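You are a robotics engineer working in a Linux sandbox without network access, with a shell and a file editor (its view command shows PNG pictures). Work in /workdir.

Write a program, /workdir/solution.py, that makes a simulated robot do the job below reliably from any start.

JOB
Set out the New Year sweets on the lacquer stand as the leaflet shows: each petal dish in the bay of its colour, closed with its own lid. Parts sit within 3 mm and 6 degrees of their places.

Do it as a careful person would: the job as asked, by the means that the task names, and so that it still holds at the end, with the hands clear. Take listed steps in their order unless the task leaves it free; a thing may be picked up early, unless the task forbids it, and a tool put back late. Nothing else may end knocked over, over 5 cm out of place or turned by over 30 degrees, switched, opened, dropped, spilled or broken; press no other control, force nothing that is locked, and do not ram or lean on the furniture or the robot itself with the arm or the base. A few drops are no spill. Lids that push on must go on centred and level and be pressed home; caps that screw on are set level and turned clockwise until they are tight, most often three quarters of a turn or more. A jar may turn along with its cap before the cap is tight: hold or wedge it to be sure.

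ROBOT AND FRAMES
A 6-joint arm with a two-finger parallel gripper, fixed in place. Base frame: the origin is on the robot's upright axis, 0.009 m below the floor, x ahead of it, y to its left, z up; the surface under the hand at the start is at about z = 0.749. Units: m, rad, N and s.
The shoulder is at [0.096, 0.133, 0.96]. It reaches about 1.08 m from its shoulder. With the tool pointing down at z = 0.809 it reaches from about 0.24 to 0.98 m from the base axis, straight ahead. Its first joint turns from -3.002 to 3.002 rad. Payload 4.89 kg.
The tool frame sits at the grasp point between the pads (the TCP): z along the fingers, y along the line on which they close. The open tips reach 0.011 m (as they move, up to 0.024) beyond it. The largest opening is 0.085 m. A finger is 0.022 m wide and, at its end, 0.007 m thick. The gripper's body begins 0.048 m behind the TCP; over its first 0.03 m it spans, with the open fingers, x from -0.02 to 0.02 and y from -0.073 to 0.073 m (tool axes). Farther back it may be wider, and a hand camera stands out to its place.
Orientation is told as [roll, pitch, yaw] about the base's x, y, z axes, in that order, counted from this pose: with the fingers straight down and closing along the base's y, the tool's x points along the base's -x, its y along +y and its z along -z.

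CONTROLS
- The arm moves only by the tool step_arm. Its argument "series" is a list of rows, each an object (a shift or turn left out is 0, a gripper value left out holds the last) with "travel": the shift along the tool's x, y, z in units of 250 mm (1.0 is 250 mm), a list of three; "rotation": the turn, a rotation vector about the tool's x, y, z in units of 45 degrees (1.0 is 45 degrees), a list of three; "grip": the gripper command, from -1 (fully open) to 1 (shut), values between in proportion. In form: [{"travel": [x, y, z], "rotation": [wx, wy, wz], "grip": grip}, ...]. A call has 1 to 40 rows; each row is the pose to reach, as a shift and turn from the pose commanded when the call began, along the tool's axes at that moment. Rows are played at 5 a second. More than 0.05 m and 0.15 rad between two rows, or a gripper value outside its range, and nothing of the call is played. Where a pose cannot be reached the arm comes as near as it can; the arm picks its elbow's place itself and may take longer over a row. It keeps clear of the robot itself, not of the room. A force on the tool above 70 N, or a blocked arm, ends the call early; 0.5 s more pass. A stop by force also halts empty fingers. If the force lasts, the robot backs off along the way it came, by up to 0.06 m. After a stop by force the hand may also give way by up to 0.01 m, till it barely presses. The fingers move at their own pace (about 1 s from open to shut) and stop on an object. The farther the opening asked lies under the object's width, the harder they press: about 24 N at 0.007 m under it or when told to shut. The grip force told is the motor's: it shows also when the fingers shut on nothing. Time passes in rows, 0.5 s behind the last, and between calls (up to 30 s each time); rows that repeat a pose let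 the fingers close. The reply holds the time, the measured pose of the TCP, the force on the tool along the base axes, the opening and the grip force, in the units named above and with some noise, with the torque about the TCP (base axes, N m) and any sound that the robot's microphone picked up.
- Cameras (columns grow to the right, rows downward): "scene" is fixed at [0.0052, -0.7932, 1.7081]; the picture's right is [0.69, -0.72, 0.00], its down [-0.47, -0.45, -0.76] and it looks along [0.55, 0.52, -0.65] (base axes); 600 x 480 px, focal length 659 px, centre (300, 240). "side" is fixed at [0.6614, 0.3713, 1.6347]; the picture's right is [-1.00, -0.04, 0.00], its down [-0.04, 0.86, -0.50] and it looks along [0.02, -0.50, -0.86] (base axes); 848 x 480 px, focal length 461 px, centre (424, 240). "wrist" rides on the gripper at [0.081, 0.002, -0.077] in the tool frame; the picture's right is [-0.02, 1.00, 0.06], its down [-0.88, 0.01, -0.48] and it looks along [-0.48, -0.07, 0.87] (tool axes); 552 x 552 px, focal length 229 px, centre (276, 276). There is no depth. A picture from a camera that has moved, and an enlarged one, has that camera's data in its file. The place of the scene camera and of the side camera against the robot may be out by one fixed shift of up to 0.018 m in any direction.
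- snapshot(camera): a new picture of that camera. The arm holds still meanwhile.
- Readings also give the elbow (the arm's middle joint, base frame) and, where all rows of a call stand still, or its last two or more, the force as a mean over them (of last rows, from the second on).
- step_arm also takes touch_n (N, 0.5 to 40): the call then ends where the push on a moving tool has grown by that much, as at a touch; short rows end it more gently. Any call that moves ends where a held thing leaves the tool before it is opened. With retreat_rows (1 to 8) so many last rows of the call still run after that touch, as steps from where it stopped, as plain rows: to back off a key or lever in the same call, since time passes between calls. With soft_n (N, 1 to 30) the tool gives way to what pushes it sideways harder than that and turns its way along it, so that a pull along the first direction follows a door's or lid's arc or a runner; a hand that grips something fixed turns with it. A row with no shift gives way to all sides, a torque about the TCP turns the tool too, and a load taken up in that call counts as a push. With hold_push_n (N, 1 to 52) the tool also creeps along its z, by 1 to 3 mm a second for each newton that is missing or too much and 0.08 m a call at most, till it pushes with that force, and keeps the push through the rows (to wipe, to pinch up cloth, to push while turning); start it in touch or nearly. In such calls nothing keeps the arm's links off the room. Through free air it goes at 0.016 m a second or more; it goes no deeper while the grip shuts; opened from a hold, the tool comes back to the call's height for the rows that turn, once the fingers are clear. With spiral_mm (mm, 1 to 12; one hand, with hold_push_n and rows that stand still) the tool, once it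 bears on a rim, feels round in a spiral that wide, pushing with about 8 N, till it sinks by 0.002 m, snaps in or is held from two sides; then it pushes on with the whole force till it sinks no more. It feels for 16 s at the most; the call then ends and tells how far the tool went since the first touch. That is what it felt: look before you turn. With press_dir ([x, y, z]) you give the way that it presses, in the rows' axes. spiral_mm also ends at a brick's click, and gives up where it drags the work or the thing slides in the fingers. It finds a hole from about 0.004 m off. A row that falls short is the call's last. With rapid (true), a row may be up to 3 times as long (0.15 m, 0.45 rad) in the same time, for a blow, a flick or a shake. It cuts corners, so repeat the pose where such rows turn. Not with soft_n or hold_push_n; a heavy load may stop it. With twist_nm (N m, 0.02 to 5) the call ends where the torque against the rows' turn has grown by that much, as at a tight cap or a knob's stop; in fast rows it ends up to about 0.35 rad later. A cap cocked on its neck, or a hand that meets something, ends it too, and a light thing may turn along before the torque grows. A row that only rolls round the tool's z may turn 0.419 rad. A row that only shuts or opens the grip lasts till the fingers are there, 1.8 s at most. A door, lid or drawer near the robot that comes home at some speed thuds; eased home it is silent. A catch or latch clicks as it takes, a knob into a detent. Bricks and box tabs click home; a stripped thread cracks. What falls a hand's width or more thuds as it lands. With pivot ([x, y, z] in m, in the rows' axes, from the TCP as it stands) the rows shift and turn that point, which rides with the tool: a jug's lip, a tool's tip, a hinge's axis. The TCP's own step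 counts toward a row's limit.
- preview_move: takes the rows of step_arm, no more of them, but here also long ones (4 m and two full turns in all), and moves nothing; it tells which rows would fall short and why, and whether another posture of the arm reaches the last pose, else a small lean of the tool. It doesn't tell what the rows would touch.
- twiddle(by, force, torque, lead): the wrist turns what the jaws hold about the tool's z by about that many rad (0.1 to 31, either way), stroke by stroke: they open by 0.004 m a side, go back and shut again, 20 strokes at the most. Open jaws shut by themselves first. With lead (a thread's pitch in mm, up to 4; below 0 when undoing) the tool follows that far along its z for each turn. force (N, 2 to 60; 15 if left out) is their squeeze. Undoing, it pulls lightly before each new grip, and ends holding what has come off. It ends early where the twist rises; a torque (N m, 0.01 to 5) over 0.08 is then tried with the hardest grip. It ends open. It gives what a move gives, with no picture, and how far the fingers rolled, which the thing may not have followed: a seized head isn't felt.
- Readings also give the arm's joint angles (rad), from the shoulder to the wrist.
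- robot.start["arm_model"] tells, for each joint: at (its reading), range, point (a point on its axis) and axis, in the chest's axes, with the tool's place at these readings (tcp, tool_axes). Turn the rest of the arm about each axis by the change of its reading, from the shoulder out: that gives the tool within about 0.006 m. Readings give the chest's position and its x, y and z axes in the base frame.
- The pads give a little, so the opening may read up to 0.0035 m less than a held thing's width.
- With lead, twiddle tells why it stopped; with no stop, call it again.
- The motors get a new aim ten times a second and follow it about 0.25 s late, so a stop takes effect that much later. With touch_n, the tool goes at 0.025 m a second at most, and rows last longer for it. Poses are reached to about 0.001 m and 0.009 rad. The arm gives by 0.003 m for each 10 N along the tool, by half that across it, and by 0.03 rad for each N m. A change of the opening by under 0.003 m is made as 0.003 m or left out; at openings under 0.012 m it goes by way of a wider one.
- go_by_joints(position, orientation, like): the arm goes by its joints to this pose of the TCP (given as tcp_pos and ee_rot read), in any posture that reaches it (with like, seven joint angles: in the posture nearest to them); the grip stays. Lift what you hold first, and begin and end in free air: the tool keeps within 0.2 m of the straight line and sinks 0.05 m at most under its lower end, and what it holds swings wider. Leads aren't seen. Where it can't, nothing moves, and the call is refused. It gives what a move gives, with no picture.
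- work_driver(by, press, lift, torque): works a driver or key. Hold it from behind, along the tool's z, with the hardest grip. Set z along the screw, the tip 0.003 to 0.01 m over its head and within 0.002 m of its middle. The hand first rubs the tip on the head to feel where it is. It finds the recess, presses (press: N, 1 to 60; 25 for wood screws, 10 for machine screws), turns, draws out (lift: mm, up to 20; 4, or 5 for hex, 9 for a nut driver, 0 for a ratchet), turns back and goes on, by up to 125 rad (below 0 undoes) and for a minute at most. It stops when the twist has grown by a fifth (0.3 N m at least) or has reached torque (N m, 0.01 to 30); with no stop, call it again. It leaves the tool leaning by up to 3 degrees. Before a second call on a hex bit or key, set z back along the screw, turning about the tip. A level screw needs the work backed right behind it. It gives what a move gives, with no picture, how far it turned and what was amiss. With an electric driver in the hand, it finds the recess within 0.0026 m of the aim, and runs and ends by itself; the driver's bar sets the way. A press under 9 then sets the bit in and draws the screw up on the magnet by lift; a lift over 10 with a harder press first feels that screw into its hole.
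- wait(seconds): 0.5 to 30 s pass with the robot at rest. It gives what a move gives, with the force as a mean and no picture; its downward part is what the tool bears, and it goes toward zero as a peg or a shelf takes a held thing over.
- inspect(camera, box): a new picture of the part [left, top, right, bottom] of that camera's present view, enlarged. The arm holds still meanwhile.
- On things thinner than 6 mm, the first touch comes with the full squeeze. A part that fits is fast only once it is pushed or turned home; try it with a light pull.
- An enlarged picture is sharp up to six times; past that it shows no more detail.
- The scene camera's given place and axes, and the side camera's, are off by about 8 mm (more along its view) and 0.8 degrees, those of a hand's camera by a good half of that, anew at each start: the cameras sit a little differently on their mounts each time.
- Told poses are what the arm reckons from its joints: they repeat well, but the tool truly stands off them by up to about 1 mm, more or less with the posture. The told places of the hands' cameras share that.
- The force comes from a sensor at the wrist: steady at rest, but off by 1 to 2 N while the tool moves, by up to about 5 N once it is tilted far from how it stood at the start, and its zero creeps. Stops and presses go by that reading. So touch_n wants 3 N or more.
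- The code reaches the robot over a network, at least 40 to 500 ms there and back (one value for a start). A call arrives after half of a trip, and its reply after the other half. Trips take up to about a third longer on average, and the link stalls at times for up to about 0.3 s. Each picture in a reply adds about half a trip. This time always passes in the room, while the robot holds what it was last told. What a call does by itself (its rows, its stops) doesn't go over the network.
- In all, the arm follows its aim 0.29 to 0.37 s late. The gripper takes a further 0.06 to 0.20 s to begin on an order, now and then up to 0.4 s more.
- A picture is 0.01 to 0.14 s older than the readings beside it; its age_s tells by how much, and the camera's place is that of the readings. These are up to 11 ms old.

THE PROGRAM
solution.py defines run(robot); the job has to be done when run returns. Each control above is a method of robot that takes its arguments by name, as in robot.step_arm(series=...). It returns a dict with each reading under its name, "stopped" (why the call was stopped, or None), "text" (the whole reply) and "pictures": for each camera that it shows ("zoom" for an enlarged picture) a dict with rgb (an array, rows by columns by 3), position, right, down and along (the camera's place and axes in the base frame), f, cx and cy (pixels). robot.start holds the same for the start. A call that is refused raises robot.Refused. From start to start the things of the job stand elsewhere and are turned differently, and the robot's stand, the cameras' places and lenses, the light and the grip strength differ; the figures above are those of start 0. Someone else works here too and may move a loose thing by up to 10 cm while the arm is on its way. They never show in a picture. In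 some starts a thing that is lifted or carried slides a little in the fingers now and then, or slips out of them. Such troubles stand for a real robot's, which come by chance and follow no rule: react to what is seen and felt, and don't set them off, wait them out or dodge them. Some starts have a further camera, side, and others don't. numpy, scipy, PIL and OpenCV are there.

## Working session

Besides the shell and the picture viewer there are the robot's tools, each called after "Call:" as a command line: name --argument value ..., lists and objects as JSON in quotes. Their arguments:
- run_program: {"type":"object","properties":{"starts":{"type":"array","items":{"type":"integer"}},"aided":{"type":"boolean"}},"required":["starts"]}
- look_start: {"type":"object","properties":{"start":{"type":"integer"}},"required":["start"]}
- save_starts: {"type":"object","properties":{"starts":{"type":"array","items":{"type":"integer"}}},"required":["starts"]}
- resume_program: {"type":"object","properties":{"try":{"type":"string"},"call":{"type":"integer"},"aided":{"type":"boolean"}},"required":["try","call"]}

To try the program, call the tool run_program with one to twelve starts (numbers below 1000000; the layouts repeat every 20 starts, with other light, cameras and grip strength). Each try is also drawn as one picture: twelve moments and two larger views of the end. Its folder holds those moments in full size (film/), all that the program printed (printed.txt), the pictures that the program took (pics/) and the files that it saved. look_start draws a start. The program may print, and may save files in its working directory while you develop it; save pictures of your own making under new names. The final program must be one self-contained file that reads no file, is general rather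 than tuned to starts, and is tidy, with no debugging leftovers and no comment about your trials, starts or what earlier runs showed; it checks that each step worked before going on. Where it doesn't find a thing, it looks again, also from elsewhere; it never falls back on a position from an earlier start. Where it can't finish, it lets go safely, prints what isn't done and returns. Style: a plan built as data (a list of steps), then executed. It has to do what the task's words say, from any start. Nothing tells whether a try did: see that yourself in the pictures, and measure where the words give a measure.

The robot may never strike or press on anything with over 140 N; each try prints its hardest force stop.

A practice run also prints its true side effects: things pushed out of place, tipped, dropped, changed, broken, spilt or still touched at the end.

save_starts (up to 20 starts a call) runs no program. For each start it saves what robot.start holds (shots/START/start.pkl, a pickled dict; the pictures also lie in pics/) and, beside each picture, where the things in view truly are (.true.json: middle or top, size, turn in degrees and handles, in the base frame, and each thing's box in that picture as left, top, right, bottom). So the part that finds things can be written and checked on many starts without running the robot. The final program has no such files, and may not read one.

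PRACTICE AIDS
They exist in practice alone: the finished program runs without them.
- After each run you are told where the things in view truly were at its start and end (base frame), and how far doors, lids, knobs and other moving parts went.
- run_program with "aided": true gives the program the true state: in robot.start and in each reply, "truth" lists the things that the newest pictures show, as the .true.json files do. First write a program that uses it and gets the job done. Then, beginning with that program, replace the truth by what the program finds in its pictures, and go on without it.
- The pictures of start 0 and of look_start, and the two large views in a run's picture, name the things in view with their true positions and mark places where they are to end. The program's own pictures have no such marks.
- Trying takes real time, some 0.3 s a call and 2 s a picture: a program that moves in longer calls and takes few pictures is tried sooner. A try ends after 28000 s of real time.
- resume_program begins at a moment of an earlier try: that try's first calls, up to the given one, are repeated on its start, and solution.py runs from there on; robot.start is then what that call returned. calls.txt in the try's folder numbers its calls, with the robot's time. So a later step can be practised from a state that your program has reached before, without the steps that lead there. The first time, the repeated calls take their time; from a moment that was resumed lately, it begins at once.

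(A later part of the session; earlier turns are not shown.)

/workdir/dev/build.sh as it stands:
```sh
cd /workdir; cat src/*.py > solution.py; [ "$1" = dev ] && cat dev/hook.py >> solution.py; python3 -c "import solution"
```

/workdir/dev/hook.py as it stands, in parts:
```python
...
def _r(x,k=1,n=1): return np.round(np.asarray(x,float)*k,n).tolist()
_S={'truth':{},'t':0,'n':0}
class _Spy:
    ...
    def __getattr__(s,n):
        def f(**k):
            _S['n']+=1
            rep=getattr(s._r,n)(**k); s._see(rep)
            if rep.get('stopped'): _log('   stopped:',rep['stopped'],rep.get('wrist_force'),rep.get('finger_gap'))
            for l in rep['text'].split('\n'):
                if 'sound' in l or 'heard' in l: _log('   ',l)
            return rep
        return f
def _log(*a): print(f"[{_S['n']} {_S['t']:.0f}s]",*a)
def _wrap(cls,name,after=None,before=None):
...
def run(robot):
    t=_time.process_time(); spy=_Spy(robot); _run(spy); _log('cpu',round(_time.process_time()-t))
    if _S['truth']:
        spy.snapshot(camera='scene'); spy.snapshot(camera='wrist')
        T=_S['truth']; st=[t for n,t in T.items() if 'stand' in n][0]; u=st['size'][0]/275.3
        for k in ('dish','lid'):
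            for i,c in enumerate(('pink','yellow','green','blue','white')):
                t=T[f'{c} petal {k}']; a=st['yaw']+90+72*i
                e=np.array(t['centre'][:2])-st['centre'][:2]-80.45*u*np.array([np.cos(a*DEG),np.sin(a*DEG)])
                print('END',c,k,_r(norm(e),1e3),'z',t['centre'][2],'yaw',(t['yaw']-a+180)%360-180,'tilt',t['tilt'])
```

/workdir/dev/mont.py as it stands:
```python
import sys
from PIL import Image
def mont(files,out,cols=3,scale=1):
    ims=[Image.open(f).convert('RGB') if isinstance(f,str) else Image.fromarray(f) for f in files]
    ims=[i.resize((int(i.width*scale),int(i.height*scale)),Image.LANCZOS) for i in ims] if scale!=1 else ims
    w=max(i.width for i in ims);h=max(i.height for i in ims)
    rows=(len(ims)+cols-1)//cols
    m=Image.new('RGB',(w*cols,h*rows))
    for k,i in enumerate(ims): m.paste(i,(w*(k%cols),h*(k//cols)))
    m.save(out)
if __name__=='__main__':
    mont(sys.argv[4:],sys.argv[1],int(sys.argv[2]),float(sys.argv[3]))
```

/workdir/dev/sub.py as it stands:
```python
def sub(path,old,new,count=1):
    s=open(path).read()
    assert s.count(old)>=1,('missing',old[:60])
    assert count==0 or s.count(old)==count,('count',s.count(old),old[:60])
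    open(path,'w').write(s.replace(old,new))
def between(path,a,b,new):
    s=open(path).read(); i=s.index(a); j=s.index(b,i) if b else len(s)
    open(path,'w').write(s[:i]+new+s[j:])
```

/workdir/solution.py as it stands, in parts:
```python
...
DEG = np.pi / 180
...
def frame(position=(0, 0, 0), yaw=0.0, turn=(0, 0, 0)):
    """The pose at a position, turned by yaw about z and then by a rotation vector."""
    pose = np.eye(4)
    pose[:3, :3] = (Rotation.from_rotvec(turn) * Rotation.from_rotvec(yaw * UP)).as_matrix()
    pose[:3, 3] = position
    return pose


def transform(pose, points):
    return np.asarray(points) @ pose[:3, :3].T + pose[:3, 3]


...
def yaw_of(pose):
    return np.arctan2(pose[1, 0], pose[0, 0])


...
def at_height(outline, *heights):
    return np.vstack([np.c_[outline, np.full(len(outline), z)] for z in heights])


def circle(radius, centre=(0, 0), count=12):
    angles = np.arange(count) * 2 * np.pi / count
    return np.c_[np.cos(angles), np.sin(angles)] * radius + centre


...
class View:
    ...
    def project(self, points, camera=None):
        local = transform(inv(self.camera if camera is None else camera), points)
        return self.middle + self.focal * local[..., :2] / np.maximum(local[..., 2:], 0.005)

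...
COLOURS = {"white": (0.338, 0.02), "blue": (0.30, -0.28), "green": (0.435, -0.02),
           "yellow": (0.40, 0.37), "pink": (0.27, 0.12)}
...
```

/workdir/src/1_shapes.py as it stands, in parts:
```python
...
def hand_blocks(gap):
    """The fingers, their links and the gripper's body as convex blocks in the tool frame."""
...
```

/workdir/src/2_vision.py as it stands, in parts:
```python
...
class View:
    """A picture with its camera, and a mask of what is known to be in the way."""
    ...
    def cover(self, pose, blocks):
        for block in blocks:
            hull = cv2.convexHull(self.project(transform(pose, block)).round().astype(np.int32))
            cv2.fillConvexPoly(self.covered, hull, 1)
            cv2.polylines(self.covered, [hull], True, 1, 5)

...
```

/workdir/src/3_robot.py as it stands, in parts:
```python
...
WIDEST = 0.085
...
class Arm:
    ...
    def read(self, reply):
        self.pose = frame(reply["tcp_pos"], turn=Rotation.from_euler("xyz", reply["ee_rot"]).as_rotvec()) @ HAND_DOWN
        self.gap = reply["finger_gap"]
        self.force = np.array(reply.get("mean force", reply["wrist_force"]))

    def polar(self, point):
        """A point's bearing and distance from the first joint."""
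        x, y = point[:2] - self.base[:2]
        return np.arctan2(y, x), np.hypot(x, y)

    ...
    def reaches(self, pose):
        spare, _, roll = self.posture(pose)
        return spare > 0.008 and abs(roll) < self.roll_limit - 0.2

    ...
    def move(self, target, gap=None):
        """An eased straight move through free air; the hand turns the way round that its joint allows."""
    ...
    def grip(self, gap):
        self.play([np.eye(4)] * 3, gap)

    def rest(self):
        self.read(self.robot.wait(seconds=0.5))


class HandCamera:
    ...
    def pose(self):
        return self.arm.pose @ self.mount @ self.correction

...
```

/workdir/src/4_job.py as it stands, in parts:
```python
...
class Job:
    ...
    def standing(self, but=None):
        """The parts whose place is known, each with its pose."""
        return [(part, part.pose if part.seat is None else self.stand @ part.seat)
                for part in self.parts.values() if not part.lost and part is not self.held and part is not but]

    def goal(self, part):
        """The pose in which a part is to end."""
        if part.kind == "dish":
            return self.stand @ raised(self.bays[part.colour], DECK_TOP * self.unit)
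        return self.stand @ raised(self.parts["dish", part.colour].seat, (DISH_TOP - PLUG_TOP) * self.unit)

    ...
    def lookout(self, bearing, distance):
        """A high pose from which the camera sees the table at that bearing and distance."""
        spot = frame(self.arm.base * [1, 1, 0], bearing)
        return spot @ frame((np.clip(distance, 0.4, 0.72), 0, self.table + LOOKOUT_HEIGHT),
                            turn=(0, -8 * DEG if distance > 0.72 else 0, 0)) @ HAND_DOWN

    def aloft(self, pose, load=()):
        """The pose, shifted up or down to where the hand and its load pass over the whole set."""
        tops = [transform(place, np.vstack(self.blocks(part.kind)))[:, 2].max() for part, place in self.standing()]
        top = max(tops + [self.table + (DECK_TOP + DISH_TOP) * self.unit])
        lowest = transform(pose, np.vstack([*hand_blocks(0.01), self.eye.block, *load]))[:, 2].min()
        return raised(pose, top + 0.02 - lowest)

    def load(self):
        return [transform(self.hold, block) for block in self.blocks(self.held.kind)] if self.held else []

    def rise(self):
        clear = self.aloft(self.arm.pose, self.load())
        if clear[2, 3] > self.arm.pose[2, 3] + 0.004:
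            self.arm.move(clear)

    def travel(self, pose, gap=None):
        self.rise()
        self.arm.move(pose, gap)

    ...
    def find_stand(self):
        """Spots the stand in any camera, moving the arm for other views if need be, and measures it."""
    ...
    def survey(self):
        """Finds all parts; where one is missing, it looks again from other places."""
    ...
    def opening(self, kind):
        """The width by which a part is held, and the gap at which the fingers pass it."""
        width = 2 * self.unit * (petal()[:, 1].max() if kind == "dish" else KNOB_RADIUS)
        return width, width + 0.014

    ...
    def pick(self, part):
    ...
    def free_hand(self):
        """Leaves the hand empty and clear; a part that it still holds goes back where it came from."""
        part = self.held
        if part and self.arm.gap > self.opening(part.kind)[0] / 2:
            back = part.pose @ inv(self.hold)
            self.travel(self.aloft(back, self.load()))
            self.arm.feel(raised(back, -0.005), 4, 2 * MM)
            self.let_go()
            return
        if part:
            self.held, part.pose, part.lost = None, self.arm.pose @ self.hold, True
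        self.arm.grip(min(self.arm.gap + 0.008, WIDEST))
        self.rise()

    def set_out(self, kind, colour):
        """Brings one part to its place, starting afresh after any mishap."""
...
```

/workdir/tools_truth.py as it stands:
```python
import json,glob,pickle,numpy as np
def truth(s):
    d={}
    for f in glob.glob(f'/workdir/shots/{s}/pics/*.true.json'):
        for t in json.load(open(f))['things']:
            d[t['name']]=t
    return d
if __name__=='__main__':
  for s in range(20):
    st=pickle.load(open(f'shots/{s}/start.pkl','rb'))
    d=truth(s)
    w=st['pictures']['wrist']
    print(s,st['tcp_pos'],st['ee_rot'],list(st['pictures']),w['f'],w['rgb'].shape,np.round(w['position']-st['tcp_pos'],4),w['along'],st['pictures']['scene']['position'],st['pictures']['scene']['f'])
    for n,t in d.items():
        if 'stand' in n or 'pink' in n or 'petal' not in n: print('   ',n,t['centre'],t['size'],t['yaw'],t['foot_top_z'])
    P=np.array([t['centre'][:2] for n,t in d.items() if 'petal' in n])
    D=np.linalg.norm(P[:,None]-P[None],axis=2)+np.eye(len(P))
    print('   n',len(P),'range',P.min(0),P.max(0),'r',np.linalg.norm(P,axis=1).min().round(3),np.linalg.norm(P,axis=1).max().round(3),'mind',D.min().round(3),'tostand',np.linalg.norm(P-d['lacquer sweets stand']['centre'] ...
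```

View /workdir/runs/006_start5/film.png

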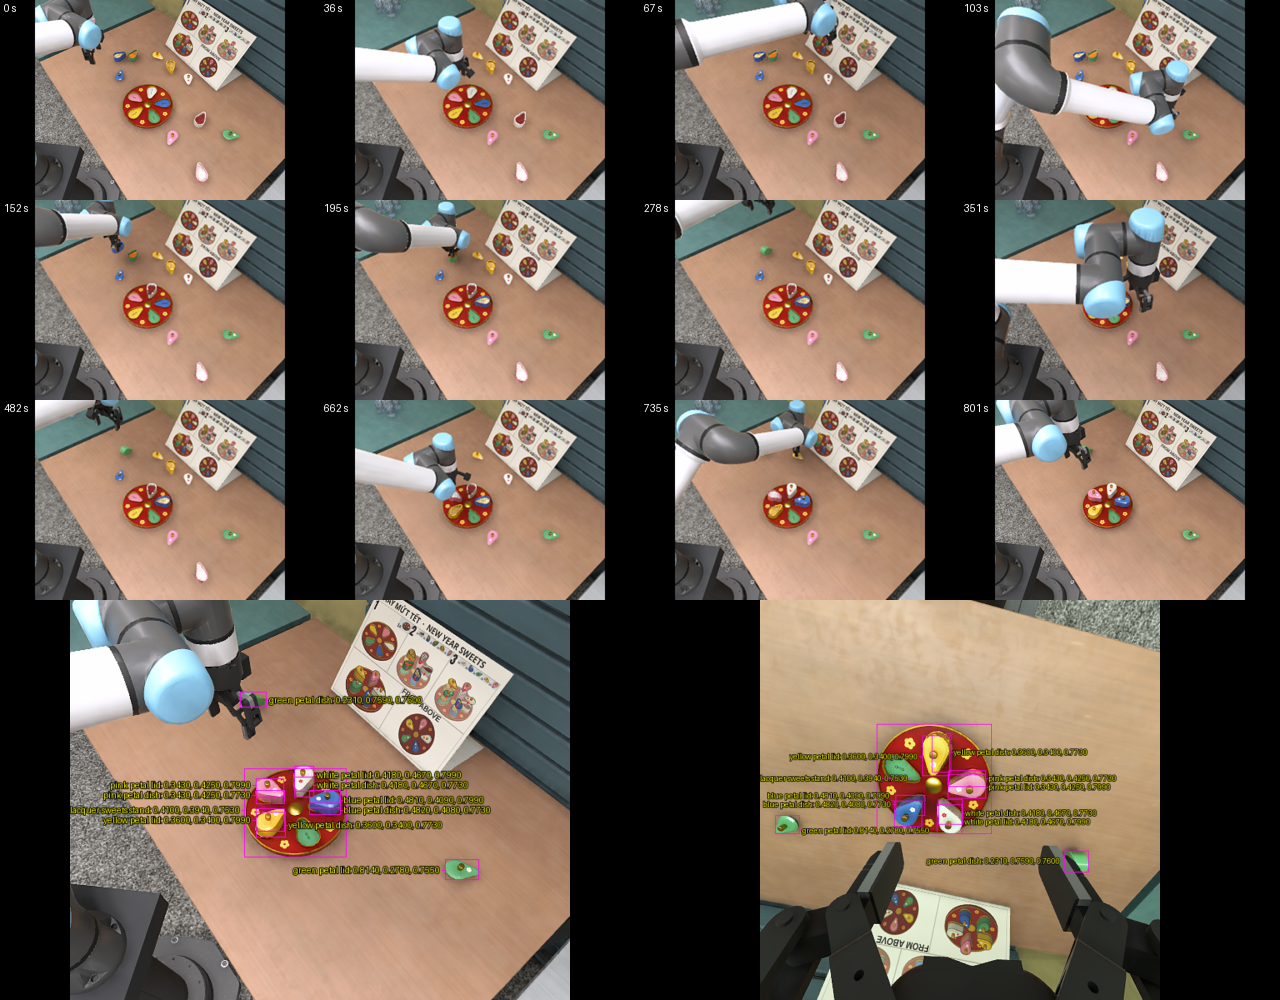

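```bash
cd /workdir && sed -n 60,70p runs/006_start1/calls.txt | cut -c1-150; ls runs/006_start1/pics | grep png | sed -n 15,60p | tr '\n' ' '; sed -n 105,128p runs/006_start5/calls.txt | cut -c1-200
```

```text
60 100.8 s step_arm
61 100.9 s snapshot
62 104.3 s step_arm
63 104.4 s snapshot
64 107.2 s step_arm
65 107.3 s snapshot
66 112.9 s step_arm
67 116.4 s step_arm
68 116.6 s inspect
69 116.8 s inspect
70 117.0 s inspect
040_wrist.png 042_wrist.png 045_zoom.png 046_zoom.png 047_zoom.png 048_zoom.png 050_zoom.png 053_zoom.png 055_zoom.png 056_zoom.png 059_zoom.png 060_zoom.png 062_zoom.png 063_zoom.png 064_zoom.png 065_zoom.png 068_wrist.png 070_wrist.png 073_wrist.png 075_wrist.png 078_wrist.png 080_wrist.png 084_zoom.png 085_zoom.png 086_zoom.png 089_zoom.png 091_zoom.png 093_zoom.png 095_zoom.png 096_zoom.png 099_zoom.png 101_zoom.png 103_zoom.png 104_zoom.png 106_zoom.png 108_zoom.png 109_zoom.png 110_zoom.png 112_zoom.png 116_wrist.png 118_wrist.png 121_zoom.png 122_zoom.png 124_zoom.png 125_zoom.png 126_zoom.png 105 183.3 s step_arm
106 183.6 s inspect
107 185.3 s step_arm
108 187.2 s step_arm
109 194.6 s step_arm
110 198.3 s step_arm
111 200.2 s step_arm
112 202.1 s step_arm
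113 202.4 s inspect
114 208.1 s step_arm
115 213.6 s step_arm
116 213.8 s inspect
117 215.8 s step_arm
118 218.1 s step_arm
119 218.3 s inspect
120 220.6 s step_arm
121 220.8 s inspect
122 223.0 s step_arm
123 224.8 s step_arm
124 233.1 s step_arm
125 235.6 s step_arm
126 237.4 s step_arm
127 239.4 s step_arm
128 239.7 s inspect
```

```bash
cd /workdir && python3 dev/mont.py /tmp/a.png 4 0.6 runs/006_start1/pics/{050,065,112,114}_zoom.png 2>&1 || ls runs/006_start1/pics | grep -A3 112
```

```text
Traceback (most recent call last):
  File "/workdir/dev/mont.py", line 12, in <module>
    mont(sys.argv[4:],sys.argv[1],int(sys.argv[2]),float(sys.argv[3]))
    ~~~~^^^^^^^^^^^^^^^^^^^^^^^^^^^^^^^^^^^^^^^^^^^^^^^^^^^^^^^^^^^^^^
  File "/workdir/dev/mont.py", line 4, in mont
    ims=[Image.open(f).convert('RGB') if isinstance(f,str) else Image.fromarray(f) for f in files]
         ~~~~~~~~~~^^^
FileNotFoundError: [Errno 2] No such file or directory: 'runs/006_start1/pics/114_zoom.png'
112_zoom.json
112_zoom.png
116_wrist.json
116_wrist.png
118_wrist.json
```

```bash
cd /workdir && python3 dev/mont.py /tmp/a.png 4 0.6 runs/006_start1/pics/{050,065,110,112}_zoom.png
```

```text
(no output)
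```

View /tmp/a.png

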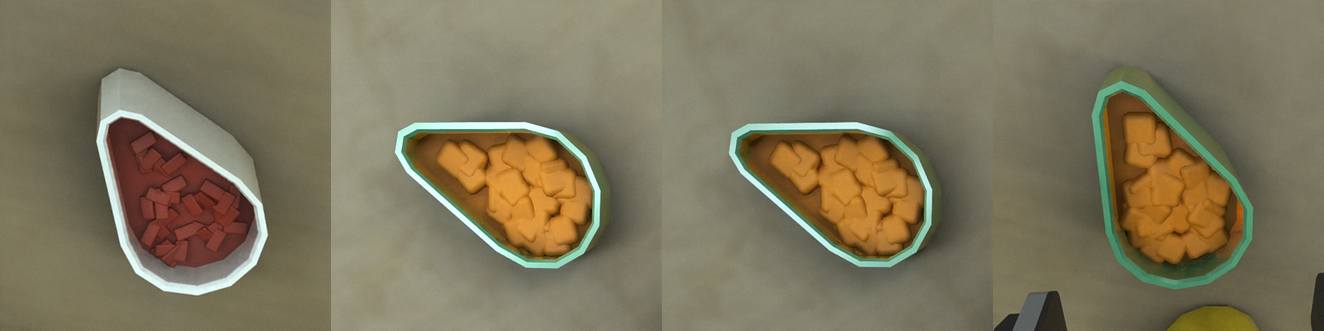

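```bash
cd /workdir
PYTHONPATH=dev python3 - <<'E'
from sub import *
sub('src/4_job.py','''        part = self.held
        if part and self.arm.gap > self.opening(part.kind)[0] / 2:''','''        part = self.held
        self.arm.rest(1.5)
        if part and self.arm.gap > self.opening(part.kind)[0] / 2:''')
sub('src/3_robot.py','''    def rest(self):
        self.read(self.robot.wait(seconds=0.5))''','''    def rest(self, seconds=0.5):
        self.read(self.robot.wait(seconds=seconds))''')
sub('dev/hook.py','''def _log(*a): print(f"[{_S['n']} {_S['t']:.0f}s]",*a)''','''_print=print
def _log(*a):
    with open('log.txt','a') as f: _print(f"[{_S['n']} {_S['t']:.0f}s]",*a,file=f)
def print(*a): _print(*a); _log(*a)''')
sub('dev/hook.py',"_log('   stopped:',rep['stopped'],","_log('   stopped:',rep['stopped'][:60],")
between('dev/hook.py',"        for k in ('dish','lid'):",None,'''        out=[]
        for k in ('dish','lid'):
            for i,c in enumerate(('pink','yellow','green','blue','white')):
                t=T[f'{c} petal {k}']; a=st['yaw']+90+72*i
                e=np.array(t['centre'])-[*st['centre'][:2],st['foot_top_z'][0]]-u*np.array([80.45*np.cos(a*DEG),80.45*np.sin(a*DEG),35.4 if k=='dish' else 63.8])
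                out.append((_r(norm(e),1e3),abs((t['yaw']-a+180)%360-180),t['tilt']))
                if out[-1][0]>2.5 or out[-1][1]>3 or t['tilt']>2: print('BAD',c,k,out[-1])
        print('END worst',np.max(out,axis=0))
''')
E
cat > dev/collect.py <<'E'

# ---- practice: let parts go over the stand and keep pictures of how they land
import pickle
def run(robot):
    robot=_Spy(robot); job=Job(robot); job.find_stand(); job.survey()
    rng=np.random.default_rng(int(job.unit*1e9)); out=[]
    def pic(pts):
        px=job.eye.lens.project(pts,job.eye.pose()); lo=np.clip(px.min(0),0,492); hi=np.clip(px.max(0),lo+60,552)
        return robot.inspect(camera='wrist',box=[int(v) for v in (*lo,*hi)])['pictures']['zoom']
    def drop(part):
        if part.lost: return
        try:
            job.pick(part); job.rise()
            a=job.arm.pose@job.hold; b=job.aloft(job.goal(part)@inv(job.hold),job.load())
            g=b@job.hold
            ts=[t for t in np.linspace(0,.97,60) if norm((a[:2,3]*(1-t)+g[:2,3]*t)-job.stand[:2,3])<150*job.unit]
            t=rng.choice(ts); p=a[:3,3]*(1-t)+g[:3,3]*t
            tgt=frame(p,yaw_of(g)+rng.normal(0,1.5)*(1-t))@inv(job.hold)
            if not job.arm.reaches(tgt): tgt=frame(p,yaw_of(g))@inv(job.hold)
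            job.arm.move(tgt); job.arm.grip(WIDEST)
        except Trouble as e:
            _log('trouble',e); job.arm.grip(WIDEST)
            if not job.held: return
        spot=(job.arm.pose@job.hold)[:3,3]+np.r_[rng.normal(0,.025,2),0]; spot[2]=job.table
        job.held=None; part.lost=True
        br,d=job.arm.polar(spot); pics=[]
        for sw,o in ((-.2,.05),(0,-.1),(.2,.05),(0,.08)):
            job.travel(job.lookout(br+sw/d,min(d+o,.72)),WIDEST)
            pics.append(pic(transform(frame(spot),at_height(circle(.17,count=16),0,.06))))
        t=_S['truth'][f'{part.colour} petal {part.kind}']
        print('DROP',part.colour,part.kind,'h',_r(t['centre'][2]-job.table,1e3,0),'r',_r(norm(t['centre'][:2]-job.stand[:2,3]),1e3,0),'tilt',t['tilt'],'off',_r(norm(t['centre'][:2]-spot[:2]),1e3,0))
        out.append(dict(kind=part.kind,colour=part.colour,pics=pics,spot=spot,truth=dict(_S['truth']),stand=job.stand,unit=job.unit,table=job.table,cor=job.eye.correction,mount=job.eye.mount,bays=job.bays,known=[(q.kind,q.colour,P) for q,P in job.standing()]))
        pickle.dump(out,open('drops.pkl','wb'))
    cols=list(COLOURS); nd=rng.choice([0,0,2])
    for c in cols[:5-nd]: job.set_out('dish',c)
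    for c in cols[5-nd:]: drop(job.parts['dish',c])
    for i,c in enumerate(cols[:5-nd]):
        if i<1: job.set_out('lid',c)
        elif job.parts['dish',c].seat is not None: drop(job.parts['lid',c])
E
sh dev/build.sh dev; cat dev/collect.py >> solution.py
```

```text
(no output)
```

Call:
run_program --starts '[4,6,7,9,10,11,12,13,14,17]' --aided true

```text
start 4: the program ran to its end; ended at 422 s after 250 calls; force stops 0; side effects: none; picture: runs/007_start4/film.png
truly, at the start (base frame, m): lacquer sweets stand middle [0.504, 0.423, 0.755], turned -33.0 degrees; pink petal dish middle [0.591, 0.659, 0.76], turned -52.0 degrees; pink petal lid middle [0.52, 0.751, 0.758], turned -45.0 degrees; yellow petal dish middle [0.721, 0.51, 0.76], turned -64.0 degrees; yellow petal lid middle [0.269, 0.526, 0.758], turned -164.0 degrees; green petal dish middle [0.739, 0.285, 0.76], turned -57.0 degrees; green petal lid middle [0.704, 0.046, 0.758], turned -53.0 degrees; blue petal dish middle [0.336, 0.744, 0.76], turned -94.0 degrees; blue petal lid middle [0.854, 0.267, 0.758], turned 177.0 degrees; white petal dish middle [0.559, 0.13, 0.76], turned -14.0 degrees; white petal lid middle [0.468, 0.611, 0.758], turned -145.0 degrees
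truly, at the end (base frame, m): lacquer sweets stand middle [0.504, 0.423, 0.755], turned -33.0 degrees; pink petal dish middle [0.548, 0.491, 0.777], turned 57.0 degrees; pink petal lid middle [0.539, 0.568, 0.77], turned 17.0 degrees; yellow petal dish middle [0.454, 0.486, 0.777], turned 129.0 degrees; yellow petal lid middle [0.379, 0.496, 0.772], turned 104.0 degrees; green petal dish middle [0.429, 0.394, 0.777], turned -159.0 degrees; green petal lid middle [0.423, 0.156, 0.758], turned 128.0 degrees; blue petal dish middle [0.509, 0.343, 0.777], turned -86.0 degrees; blue petal lid middle [0.593, 0.31, 0.772], turned -72.0 degrees; white petal dish middle [0.582, 0.403, 0.777], turned -15.0 degrees; white petal lid middle [0.582, 0.403, 0.805], turned -15.0 degrees; leaflet middle [0.81, 0.638, 0.865], turned -49.0 degrees
DROP blue lid h 30.0 r 144.0 tilt 29 off 26.0
DROP green lid h 16.0 r 279.0 tilt 0 off 176.0
DROP yellow lid h 30.0 r 145.0 tilt 32 off 56.0
DROP pink lid h 28.0 r 150.0 tilt 31 off 30.0

start 6: the program ran to its end; ended at 1074 s after 723 calls; force stops 0; side effects: none; picture: runs/007_start6/film.png
truly, at the start (base frame, m): lacquer sweets stand middle [0.488, 0.375, 0.743], turned -50.0 degrees; pink petal dish middle [0.739, 0.206, 0.747], turned -3.0 degrees; pink petal lid middle [0.278, 0.575, 0.745], turned -60.0 degrees; yellow petal dish middle [0.639, 0.096, 0.747], turned -22.0 degrees; yellow petal lid middle [0.846, 0.377, 0.745], turned 49.0 degrees; green petal dish middle [0.384, 0.603, 0.747], turned -122.0 degrees; green petal lid middle [0.235, 0.662, 0.745], turned 161.0 degrees; blue petal dish middle [0.591, -0.008, 0.747], turned 155.0 degrees; blue petal lid middle [0.599, 0.597, 0.745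], turned -32.0 degrees; white petal dish middle [0.599, 0.176, 0.747], turned -103.0 degrees; white petal lid middle [0.47, 0.671, 0.745], turned 147.0 degrees
truly, at the end (base frame, m): lacquer sweets stand middle [0.488, 0.375, 0.743], turned -50.0 degrees; pink petal dish middle [0.543, 0.42, 0.762], turned 40.0 degrees; pink petal lid middle [0.488, 0.481, 0.778], turned 22.0 degrees; yellow petal dish middle [0.46, 0.441, 0.762], turned 112.0 degrees; yellow petal lid middle [0.502, 0.423, 0.767], turned 75.0 degrees; green petal dish middle [0.416, 0.37, 0.762], turned -175.0 degrees; green petal lid middle [0.368, 0.443, 0.753], turned -141.0 degrees; blue petal dish middle [0.591, -0.008, 0.747], turned 155.0 degrees; blue petal lid middle [0.599, 0.597, 0.745], turned -32.0 degrees; white petal dish middle [0.599, 0.176, 0.747], turned -103.0 degrees; white petal lid middle [0.47, 0.671, 0.745], turned 147.0 degrees; leaflet middle [0.745, 0.681, 0.861], turned -49.0 degrees
Setting out the white dish: it is not where it was.
Setting out the white dish: it is not where it was.
Setting out the white dish: it is not where it was.
Setting out the white dish: it is not where it was.
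Setting out the white dish: it is not where it was.
Setting out the white dish: it is not where it was.
Setting out the blue dish: it is nowhere to be seen.
Setting out the blue dish: it is nowhere to be seen.
Setting out the blue dish: it is nowhere to be seen.
Setting out the blue dish: it is nowhere to be seen.
Setting out the blue dish: it is nowhere to be seen.
Setting out the blue dish: it is nowhere to be seen.
DROP green lid h 23.0 r 138.0 tilt 26 off 25.0
DROP yellow lid h 37.0 r 49.0 tilt 37 off 45.0
DROP pink lid h 48.0 r 107.0 tilt 49 off 59.0

start 7: the program ran to its end; ended at 433 s after 288 calls; force stops 0; side effects: none; picture: runs/007_start7/film.png
truly, at the start (base frame, m): lacquer sweets stand middle [0.487, 0.326, 0.76], turned -78.0 degrees; pink petal dish middle [0.391, 0.515, 0.766], turned 31.0 degrees; pink petal lid middle [0.271, 0.503, 0.763], turned -88.0 degrees; yellow petal dish middle [0.522, 0.654, 0.766], turned 79.0 degrees; yellow petal lid middle [0.762, 0.051, 0.763], turned 155.0 degrees; green petal dish middle [0.498, 0.036, 0.766], turned 165.0 degrees; green petal lid middle [0.656, -0.055, 0.763], turned 172.0 degrees; blue petal dish middle [0.448, 0.608, 0.766], turned -155.0 degrees; blue petal lid middle [0.72, 0.216, 0.763], turned 115.0 degrees; white petal dish middle [0.438, 0.748, 0.766], turned 46.0 degrees; white petal lid middle [0.692, 0.371, 0.763], turned 114.0 degrees
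truly, at the end (base frame, m): lacquer sweets stand middle [0.487, 0.326, 0.76], turned -78.0 degrees; pink petal dish middle [0.562, 0.342, 0.782], turned 12.0 degrees; pink petal lid middle [0.485, 0.402, 0.815], turned 11.0 degrees; yellow petal dish middle [0.494, 0.402, 0.782], turned 84.0 degrees; yellow petal lid middle [0.627, 0.374, 0.77], turned -85.0 degrees; green petal dish middle [0.416, 0.357, 0.782], turned 156.0 degrees; green petal lid middle [0.417, 0.354, 0.811], turned 144.0 degrees; blue petal dish middle [0.435, 0.269, 0.782], turned -132.0 degrees; blue petal lid middle [0.743, 0.131, 0.763], turned -140.0 degrees; white petal dish middle [0.525, 0.258, 0.782], turned -60.0 degrees; white petal lid middle [0.524, 0.258, 0.809], turned -61.0 degrees; leaflet middle [0.873, 0.479, 0.887], turned -60.0 degrees
Setting out the pink dish: it is not where it was.
DROP blue lid h 15.0 r 322.0 tilt 0 off 236.0
DROP green lid h 63.0 r 75.0 tilt 24 off 26.0
DROP yellow lid h 22.0 r 148.0 tilt 42 off 87.0
DROP pink lid h 67.0 r 76.0 tilt 0 off 26.0

start 9: the program ran to its end; ended at 413 s after 270 calls; force stops 0; side effects: none; picture: runs/007_start9/film.png
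truly, at the start (base frame, m): lacquer sweets stand middle [0.584, 0.087, 0.753], turned 35.0 degrees; pink petal dish middle [0.531, -0.129, 0.758], turned -38.0 degrees; pink petal lid middle [0.864, -0.125, 0.755], turned -1.0 degrees; yellow petal dish middle [0.714, 0.454, 0.758], turned 165.0 degrees; yellow petal lid middle [0.676, -0.156, 0.755], turned 149.0 degrees; green petal dish middle [0.423, -0.211, 0.758], turned 172.0 degrees; green petal lid middle [0.459, 0.31, 0.755], turned 7.0 degrees; blue petal dish middle [0.548, 0.352, 0.758], turned -1.0 degrees; blue petal lid middle [0.793, 0.283, 0.755], turned 106.0 degrees; white petal dish middle [0.747, -0.225, 0.758], turned -22.0 degrees; white petal lid middle [0.533, 0.53, 0.755], turned -42.0 degrees
truly, at the end (base frame, m): lacquer sweets stand middle [0.584, 0.087, 0.753], turned 35.0 degrees; pink petal dish middle [0.541, 0.148, 0.773], turned 125.0 degrees; pink petal lid middle [0.648, 0.048, 0.805], turned 91.0 degrees; yellow petal dish middle [0.513, 0.066, 0.773], turned -163.0 degrees; yellow petal lid middle [0.446, -0.004, 0.755], turned -77.0 degrees; green petal dish middle [0.582, 0.014, 0.773], turned -91.0 degrees; green petal lid middle [0.503, 0.126, 0.79], turned -141.0 degrees; blue petal dish middle [0.653, 0.064, 0.773], turned -20.0 degrees; blue petal lid middle [0.736, 0.186, 0.755], turned -30.0 degrees; white petal dish middle [0.628, 0.147, 0.773], turned 53.0 degrees; white petal lid middle [0.629, 0.147, 0.799], turned 53.0 degrees; leaflet middle [0.944, 0.151, 0.866], turned -84.0 degrees
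Setting out the green dish: it does not sit right.
DROP blue lid h 14.0 r 182.0 tilt 0 off 153.0
DROP green lid h 49.0 r 89.0 tilt 47 off 32.0
DROP yellow lid h 14.0 r 165.0 tilt 0 off 117.0
DROP pink lid h 64.0 r 76.0 tilt 11 off 46.0

start 10: the program ran to its end; ended at 405 s after 247 calls; force stops 0; side effects: none; picture: runs/007_start10/film.png
truly, at the start (base frame, m): lacquer sweets stand middle [0.478, 0.449, 0.761], turned -23.0 degrees; pink petal dish middle [0.791, 0.403, 0.766], turned 25.0 degrees; pink petal lid middle [0.622, 0.636, 0.763], turned -69.0 degrees; yellow petal dish middle [0.671, 0.316, 0.766], turned 60.0 degrees; yellow petal lid middle [0.734, 0.263, 0.763], turned -17.0 degrees; green petal dish middle [0.231, 0.835, 0.766], turned 74.0 degrees; green petal lid middle [0.682, 0.152, 0.763], turned 13.0 degrees; blue petal dish middle [0.114, 0.599, 0.766], turned -65.0 degrees; blue petal lid middle [0.509, 0.726, 0.763], turned -24.0 degrees; white petal dish middle [0.203, 0.509, 0.766], turned -177.0 degrees; white petal lid middle [0.279, 0.618, 0.763], turned -177.0 degrees
truly, at the end (base frame, m): lacquer sweets stand middle [0.478, 0.449, 0.761], turned -23.0 degrees; pink petal dish middle [0.508, 0.517, 0.781], turned 67.0 degrees; pink petal lid middle [0.5, 0.597, 0.767], turned -7.0 degrees; yellow petal dish middle [0.423, 0.498, 0.781], turned 139.0 degrees; yellow petal lid middle [0.49, 0.447, 0.787], turned 124.0 degrees; green petal dish middle [0.415, 0.411, 0.781], turned -150.0 degrees; green petal lid middle [0.418, 0.411, 0.809], turned -156.0 degrees; blue petal dish middle [0.494, 0.377, 0.781], turned -77.0 degrees; blue petal lid middle [0.502, 0.532, 0.812], turned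 -61.0 degrees; white petal dish middle [0.552, 0.442, 0.781], turned -6.0 degrees; white petal lid middle [0.553, 0.442, 0.807], turned -6.0 degrees; leaflet middle [0.725, 0.755, 0.877], turned -38.0 degrees
DROP blue lid h 63.0 r 86.0 tilt 29 off 4.0
DROP green lid h 60.0 r 71.0 tilt 26 off 27.0
DROP yellow lid h 38.0 r 13.0 tilt 0 off 44.0
DROP pink lid h 18.0 r 149.0 tilt 13 off 77.0

start 11: the program ran to its end; ended at 431 s after 268 calls; force stops 0; side effects: none; picture: runs/007_start11/film.png
truly, at the start (base frame, m): lacquer sweets stand middle [0.576, -0.231, 0.762], turned 141.0 degrees; pink petal dish middle [0.686, -0.49, 0.766], turned 143.0 degrees; pink petal lid middle [0.841, -0.331, 0.764], turned 73.0 degrees; yellow petal dish middle [0.91, -0.165, 0.766], turned 64.0 degrees; yellow petal lid middle [0.311, -0.465, 0.764], turned 138.0 degrees; green petal dish middle [0.507, -0.609, 0.766], turned -148.0 degrees; green petal lid middle [0.442, -0.424, 0.764], turned 69.0 degrees; blue petal dish middle [0.757, -0.089, 0.766], turned 158.0 degrees; blue petal lid middle [0.838, -0.034, 0.764], turned 146.0 degrees; white petal dish middle [0.607, -0.569, 0.766], turned -145.0 degrees; white petal lid middle [0.591, 0.077, 0.764], turned 43.0 degrees
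truly, at the end (base frame, m): lacquer sweets stand middle [0.576, -0.231, 0.762], turned 141.0 degrees; pink petal dish middle [0.529, -0.289, 0.782], turned -129.0 degrees; pink petal lid middle [0.727, -0.441, 0.764], turned -129.0 degrees; yellow petal dish middle [0.616, -0.294, 0.782], turned -57.0 degrees; yellow petal lid middle [0.541, -0.383, 0.761], turned -13.0 degrees; green petal dish middle [0.648, -0.212, 0.782], turned 15.0 degrees; green petal lid middle [0.657, -0.265, 0.779], turned -44.0 degrees; blue petal dish middle [0.58, -0.156, 0.782], turned 87.0 degrees; blue petal lid middle [0.738, -0.052, 0.764], turned -160.0 degrees; white petal dish middle [0.506, -0.205, 0.782], turned 159.0 degrees; white petal lid middle [0.506, -0.205, 0.808], turned 159.0 degrees; leaflet middle [0.928, -0.468, 0.879], turned -122.0 degrees
Setting out the white dish: it is not where it was.
DROP blue lid h 15.0 r 242.0 tilt 0 off 102.0
DROP green lid h 35.0 r 102.0 tilt 140 off 52.0
DROP yellow lid h 12.0 r 155.0 tilt 129 off 12.0
DROP pink lid h 15.0 r 258.0 tilt 0 off 145.0

start 12: the program ran to its end; ended at 383 s after 238 calls; force stops 0; side effects: none; picture: runs/007_start12/film.png
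truly, at the start (base frame, m): lacquer sweets stand middle [0.46, 0.547, 0.743], turned -50.0 degrees; pink petal dish middle [0.196, 0.562, 0.748], turned -161.0 degrees; pink petal lid middle [0.823, 0.422, 0.745], turned 32.0 degrees; yellow petal dish middle [0.299, 0.727, 0.748], turned -119.0 degrees; yellow petal lid middle [0.711, 0.487, 0.745], turned -84.0 degrees; green petal dish middle [0.108, 0.846, 0.748], turned 167.0 degrees; green petal lid middle [0.642, 0.651, 0.745], turned -5.0 degrees; blue petal dish middle [0.463, 0.203, 0.748], turned -31.0 degrees; blue petal lid middle [0.719, 0.365, 0.745], turned 65.0 degrees; white petal dish middle [0.061, 0.54, 0.748], turned -64.0 degrees; white petal lid middle [0.495, 0.75, 0.745], turned 96.0 degrees
truly, at the end (base frame, m): lacquer sweets stand middle [0.46, 0.547, 0.743], turned -50.0 degrees; pink petal dish middle [0.478, 0.594, 0.773], turned 47.0 degrees; pink petal lid middle [0.823, 0.422, 0.745], turned 32.0 degrees; yellow petal dish middle [0.427, 0.622, 0.77], turned 111.0 degrees; yellow petal lid middle [0.711, 0.487, 0.745], turned -84.0 degrees; green petal dish middle [0.387, 0.541, 0.763], turned -176.0 degrees; green petal lid middle [0.448, 0.548, 0.768], turned 127.0 degrees; blue petal dish middle [0.463, 0.203, 0.748], turned -31.0 degrees; blue petal lid middle [0.719, 0.365, 0.745], turned 65.0 degrees; white petal dish middle [0.522, 0.51, 0.763], turned -31.0 degrees; white petal lid middle [0.522, 0.51, 0.789], turned -31.0 degrees; leaflet middle [0.677, 0.854, 0.872], turned -37.0 degrees
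Setting out the blue dish: it is not where it was.
Setting out the blue dish: it is not where it was.
Setting out the blue dish: it is not where it was.
Setting out the blue dish: it is not where it was.
Setting out the blue dish: it is not where it was.
Setting out the blue dish: it is not where it was.
DROP yellow dish h 39.0 r 80.0 tilt 11 off 62.0
DROP pink dish h 42.0 r 47.0 tilt 0 off 12.0
DROP green lid h 37.0 r 12.0 tilt 105 off 78.0

start 13: the program ran to its end; ended at 440 s after 249 calls; force stops 0; side effects: none; picture: runs/007_start13/film.png
truly, at the start (base frame, m): lacquer sweets stand middle [0.393, 0.498, 0.761], turned -43.0 degrees; pink petal dish middle [0.698, 0.244, 0.767], turned 23.0 degrees; pink petal lid middle [0.12, 0.728, 0.764], turned 160.0 degrees; yellow petal dish middle [0.73, 0.462, 0.767], turned -128.0 degrees; yellow petal lid middle [0.157, 0.599, 0.764], turned -41.0 degrees; green petal dish middle [0.414, 0.73, 0.767], turned 90.0 degrees; green petal lid middle [0.645, 0.386, 0.764], turned -14.0 degrees; blue petal dish middle [0.304, 0.76, 0.767], turned -18.0 degrees; blue petal lid middle [0.619, 0.129, 0.764], turned 147.0 degrees; white petal dish middle [0.541, 0.283, 0.767], turned -124.0 degrees; white petal lid middle [0.037, 0.558, 0.764], turned 79.0 degrees
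truly, at the end (base frame, m): lacquer sweets stand middle [0.393, 0.498, 0.761], turned -43.0 degrees; pink petal dish middle [0.569, 0.519, 0.767], turned -26.0 degrees; pink petal lid middle [0.12, 0.728, 0.764], turned 160.0 degrees; yellow petal dish middle [0.405, 0.557, 0.794], turned 116.0 degrees; yellow petal lid middle [0.157, 0.599, 0.764], turned -41.0 degrees; green petal dish middle [0.312, 0.481, 0.784], turned -169.0 degrees; green petal lid middle [0.415, 0.449, 0.823], turned -169.0 degrees; blue petal dish middle [0.384, 0.416, 0.784], turned -97.0 degrees; blue petal lid middle [0.431, 0.345, 0.775], turned -101.0 degrees; white petal dish middle [0.468, 0.463, 0.784], turned -25.0 degrees; white petal lid middle [0.468, 0.463, 0.812], turned -25.0 degrees; leaflet middle [0.647, 0.775, 0.885], turned -42.0 degrees
Setting out the blue dish: a move ended early (stopped in row 5: the held thing left the tool; the commanded pose is now the measured one).
DROP yellow dish h 46.0 r 61.0 tilt 0 off 31.0
DROP pink dish h 19.0 r 177.0 tilt 0 off 60.0
Setting out the white lid: it moved as the hand came down.
DROP blue lid h 27.0 r 157.0 tilt 20 off 21.0
DROP green lid h 75.0 r 53.0 tilt 8 off 17.0

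start 14: the program ran to its end; ended at 329 s after 206 calls; force stops 0; side effects: none; picture: runs/007_start14/film.png
truly, at the start (base frame, m): lacquer sweets stand middle [0.625, -0.089, 0.744], turned -86.0 degrees; pink petal dish middle [0.384, 0.103, 0.749], turned 142.0 degrees; pink petal lid middle [0.754, 0.131, 0.746], turned -115.0 degrees; yellow petal dish middle [0.584, 0.342, 0.749], turned 137.0 degrees; yellow petal lid middle [0.736, -0.439, 0.746], turned -162.0 degrees; green petal dish middle [0.523, 0.187, 0.749], turned -17.0 degrees; green petal lid middle [0.549, -0.344, 0.746], turned 81.0 degrees; blue petal dish middle [0.692, 0.183, 0.749], turned 10.0 degrees; blue petal lid middle [0.821, -0.179, 0.746], turned -161.0 degrees; white petal dish middle [0.742, -0.277, 0.749], turned -155.0 degrees; white petal lid middle [0.639, -0.332, 0.746], turned -171.0 degrees
truly, at the end (base frame, m): lacquer sweets stand middle [0.625, -0.089, 0.744], turned -86.0 degrees; pink petal dish middle [0.663, -0.065, 0.773], turned 0.0 degrees; pink petal lid middle [0.754, 0.131, 0.746], turned -115.0 degrees; yellow petal dish middle [0.62, 0.044, 0.761], turned 86.0 degrees; yellow petal lid middle [0.736, -0.439, 0.746], turned -162.0 degrees; green petal dish middle [0.565, -0.05, 0.764], turned 148.0 degrees; green petal lid middle [0.466, -0.125, 0.746], turned 109.0 degrees; blue petal dish middle [0.569, -0.135, 0.764], turned -141.0 degrees; blue petal lid middle [0.592, -0.167, 0.765], turned -12.0 degrees; white petal dish middle [0.652, -0.157, 0.764], turned -69.0 degrees; white petal lid middle [0.652, -0.157, 0.789], turned -69.0 degrees; leaflet middle [0.973, 0.086, 0.871], turned -80.0 degrees
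DROP yellow dish h 28.0 r 134.0 tilt 24 off 57.0
DROP pink dish h 40.0 r 45.0 tilt 0 off 24.0
DROP blue lid h 32.0 r 85.0 tilt 141 off 46.0
DROP green lid h 13.0 r 163.0 tilt 0 off 125.0

start 17: the program ran to its end; ended at 330 s after 210 calls; force stops 0; side effects: none; picture: runs/007_start17/film.png
truly, at the start (base frame, m): lacquer sweets stand middle [0.573, 0.078, 0.758], turned -35.0 degrees; pink petal dish middle [0.746, 0.44, 0.763], turned 29.0 degrees; pink petal lid middle [0.458, 0.32, 0.76], turned -38.0 degrees; yellow petal dish middle [0.74, 0.321, 0.763], turned 148.0 degrees; yellow petal lid middle [0.508, -0.19, 0.76], turned 166.0 degrees; green petal dish middle [0.892, -0.136, 0.763], turned 168.0 degrees; green petal lid middle [0.39, 0.48, 0.76], turned 75.0 degrees; blue petal dish middle [0.744, -0.277, 0.763], turned -138.0 degrees; blue petal lid middle [0.716, -0.181, 0.76], turned 161.0 degrees; white petal dish middle [0.793, 0.078, 0.763], turned -143.0 degrees; white petal lid middle [0.59, 0.33, 0.76], turned 5.0 degrees
truly, at the end (base frame, m): lacquer sweets stand middle [0.573, 0.078, 0.758], turned -35.0 degrees; pink petal dish middle [0.618, 0.142, 0.784], turned 58.0 degrees; pink petal lid middle [0.458, 0.32, 0.76], turned -38.0 degrees; yellow petal dish middle [0.597, 0.208, 0.774], turned 93.0 degrees; yellow petal lid middle [0.508, -0.19, 0.76], turned 166.0 degrees; green petal dish middle [0.507, 0.055, 0.778], turned -161.0 degrees; green petal lid middle [0.492, 0.189, 0.766], turned -125.0 degrees; blue petal dish middle [0.575, 0.007, 0.778], turned -88.0 degrees; blue petal lid middle [0.583, -0.011, 0.808], turned -98.0 degrees; white petal dish middle [0.641, 0.057, 0.778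], turned -17.0 degrees; white petal lid middle [0.641, 0.057, 0.802], turned -17.0 degrees
DROP yellow dish h 31.0 r 126.0 tilt 28 off 43.0
DROP pink dish h 38.0 r 78.0 tilt 10 off 24.0
DROP blue lid h 62.0 r 90.0 tilt 0 off 58.0
DROP green lid h 20.0 r 138.0 tilt 40 off 3.0
```

```bash
cd /workdir
cat >> dev/lib.py <<'E'
def drops():
    out=[]
    for f in sorted(glob.glob('/workdir/runs/007_start*/drops.pkl')):
        for i,d in enumerate(pickle.load(open(f,'rb'))):
            d['name']=f.split('/')[-2][9:]+f'.{i}'; d['t']=d['truth'][f"{d['colour']} petal {d['kind']}"]; out.append(d)
    return out
def drop_views(d):
    vs=[View(p,d['cor']) for p in d['pics']]
    for v in vs: v.cover(v.told@inv(d['mount']),hand_blocks(.085))
    return vs
E
cat > /tmp/v.py <<'E'
exec(open('/workdir/dev/lib.py').read())
ims=[]
for d in drops():
    v=drop_views(d)[3]; c=v.project(np.array(d['t']['centre']))
    im=cv2.getRectSubPix(v.rgb.astype(np.uint8),(200,200),tuple(map(float,c))); cv2.putText(im,f"{d['name']} {d['colour']} {d['t']['tilt']}",(2,12),0,.45,(255,255,255),1); ims.append(im)
mont(ims,'/tmp/a.png',8,1)
E
python3 /tmp/v.py
```

```text
(no output)
```

View /tmp/a.png

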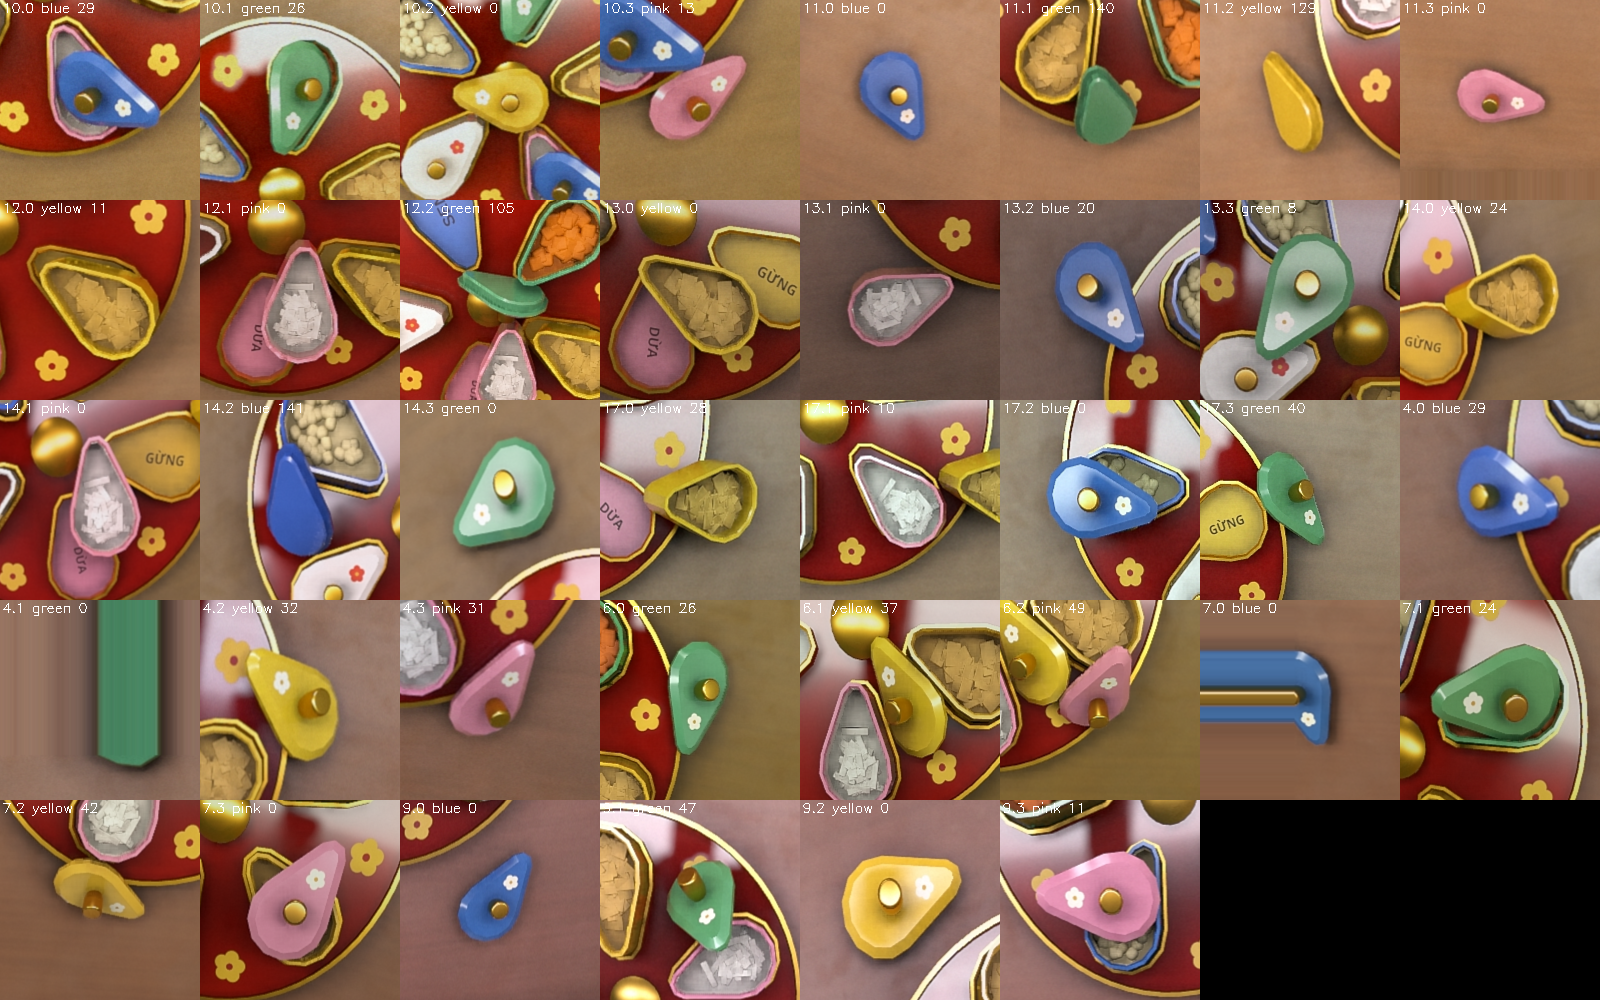

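```bash
cd /workdir && cat > /tmp/v.py <<'E'
exec(open('/workdir/dev/lib.py').read())
ims=[]
for d in drops():
  if d['name'] in('11.1','11.2','14.2','12.2'):
   for v in drop_views(d):
    c=v.project(np.array(d['t']['centre']))
    im=cv2.getRectSubPix(v.rgb.astype(np.uint8),(130,130),tuple(map(float,c))); ims.append(cv2.resize(im,None,fx=2.2,fy=2.2,interpolation=cv2.INTER_CUBIC))
mont(ims,'/tmp/a.png',4,1)
E
python3 /tmp/v.py
```

```text
(no output)
```

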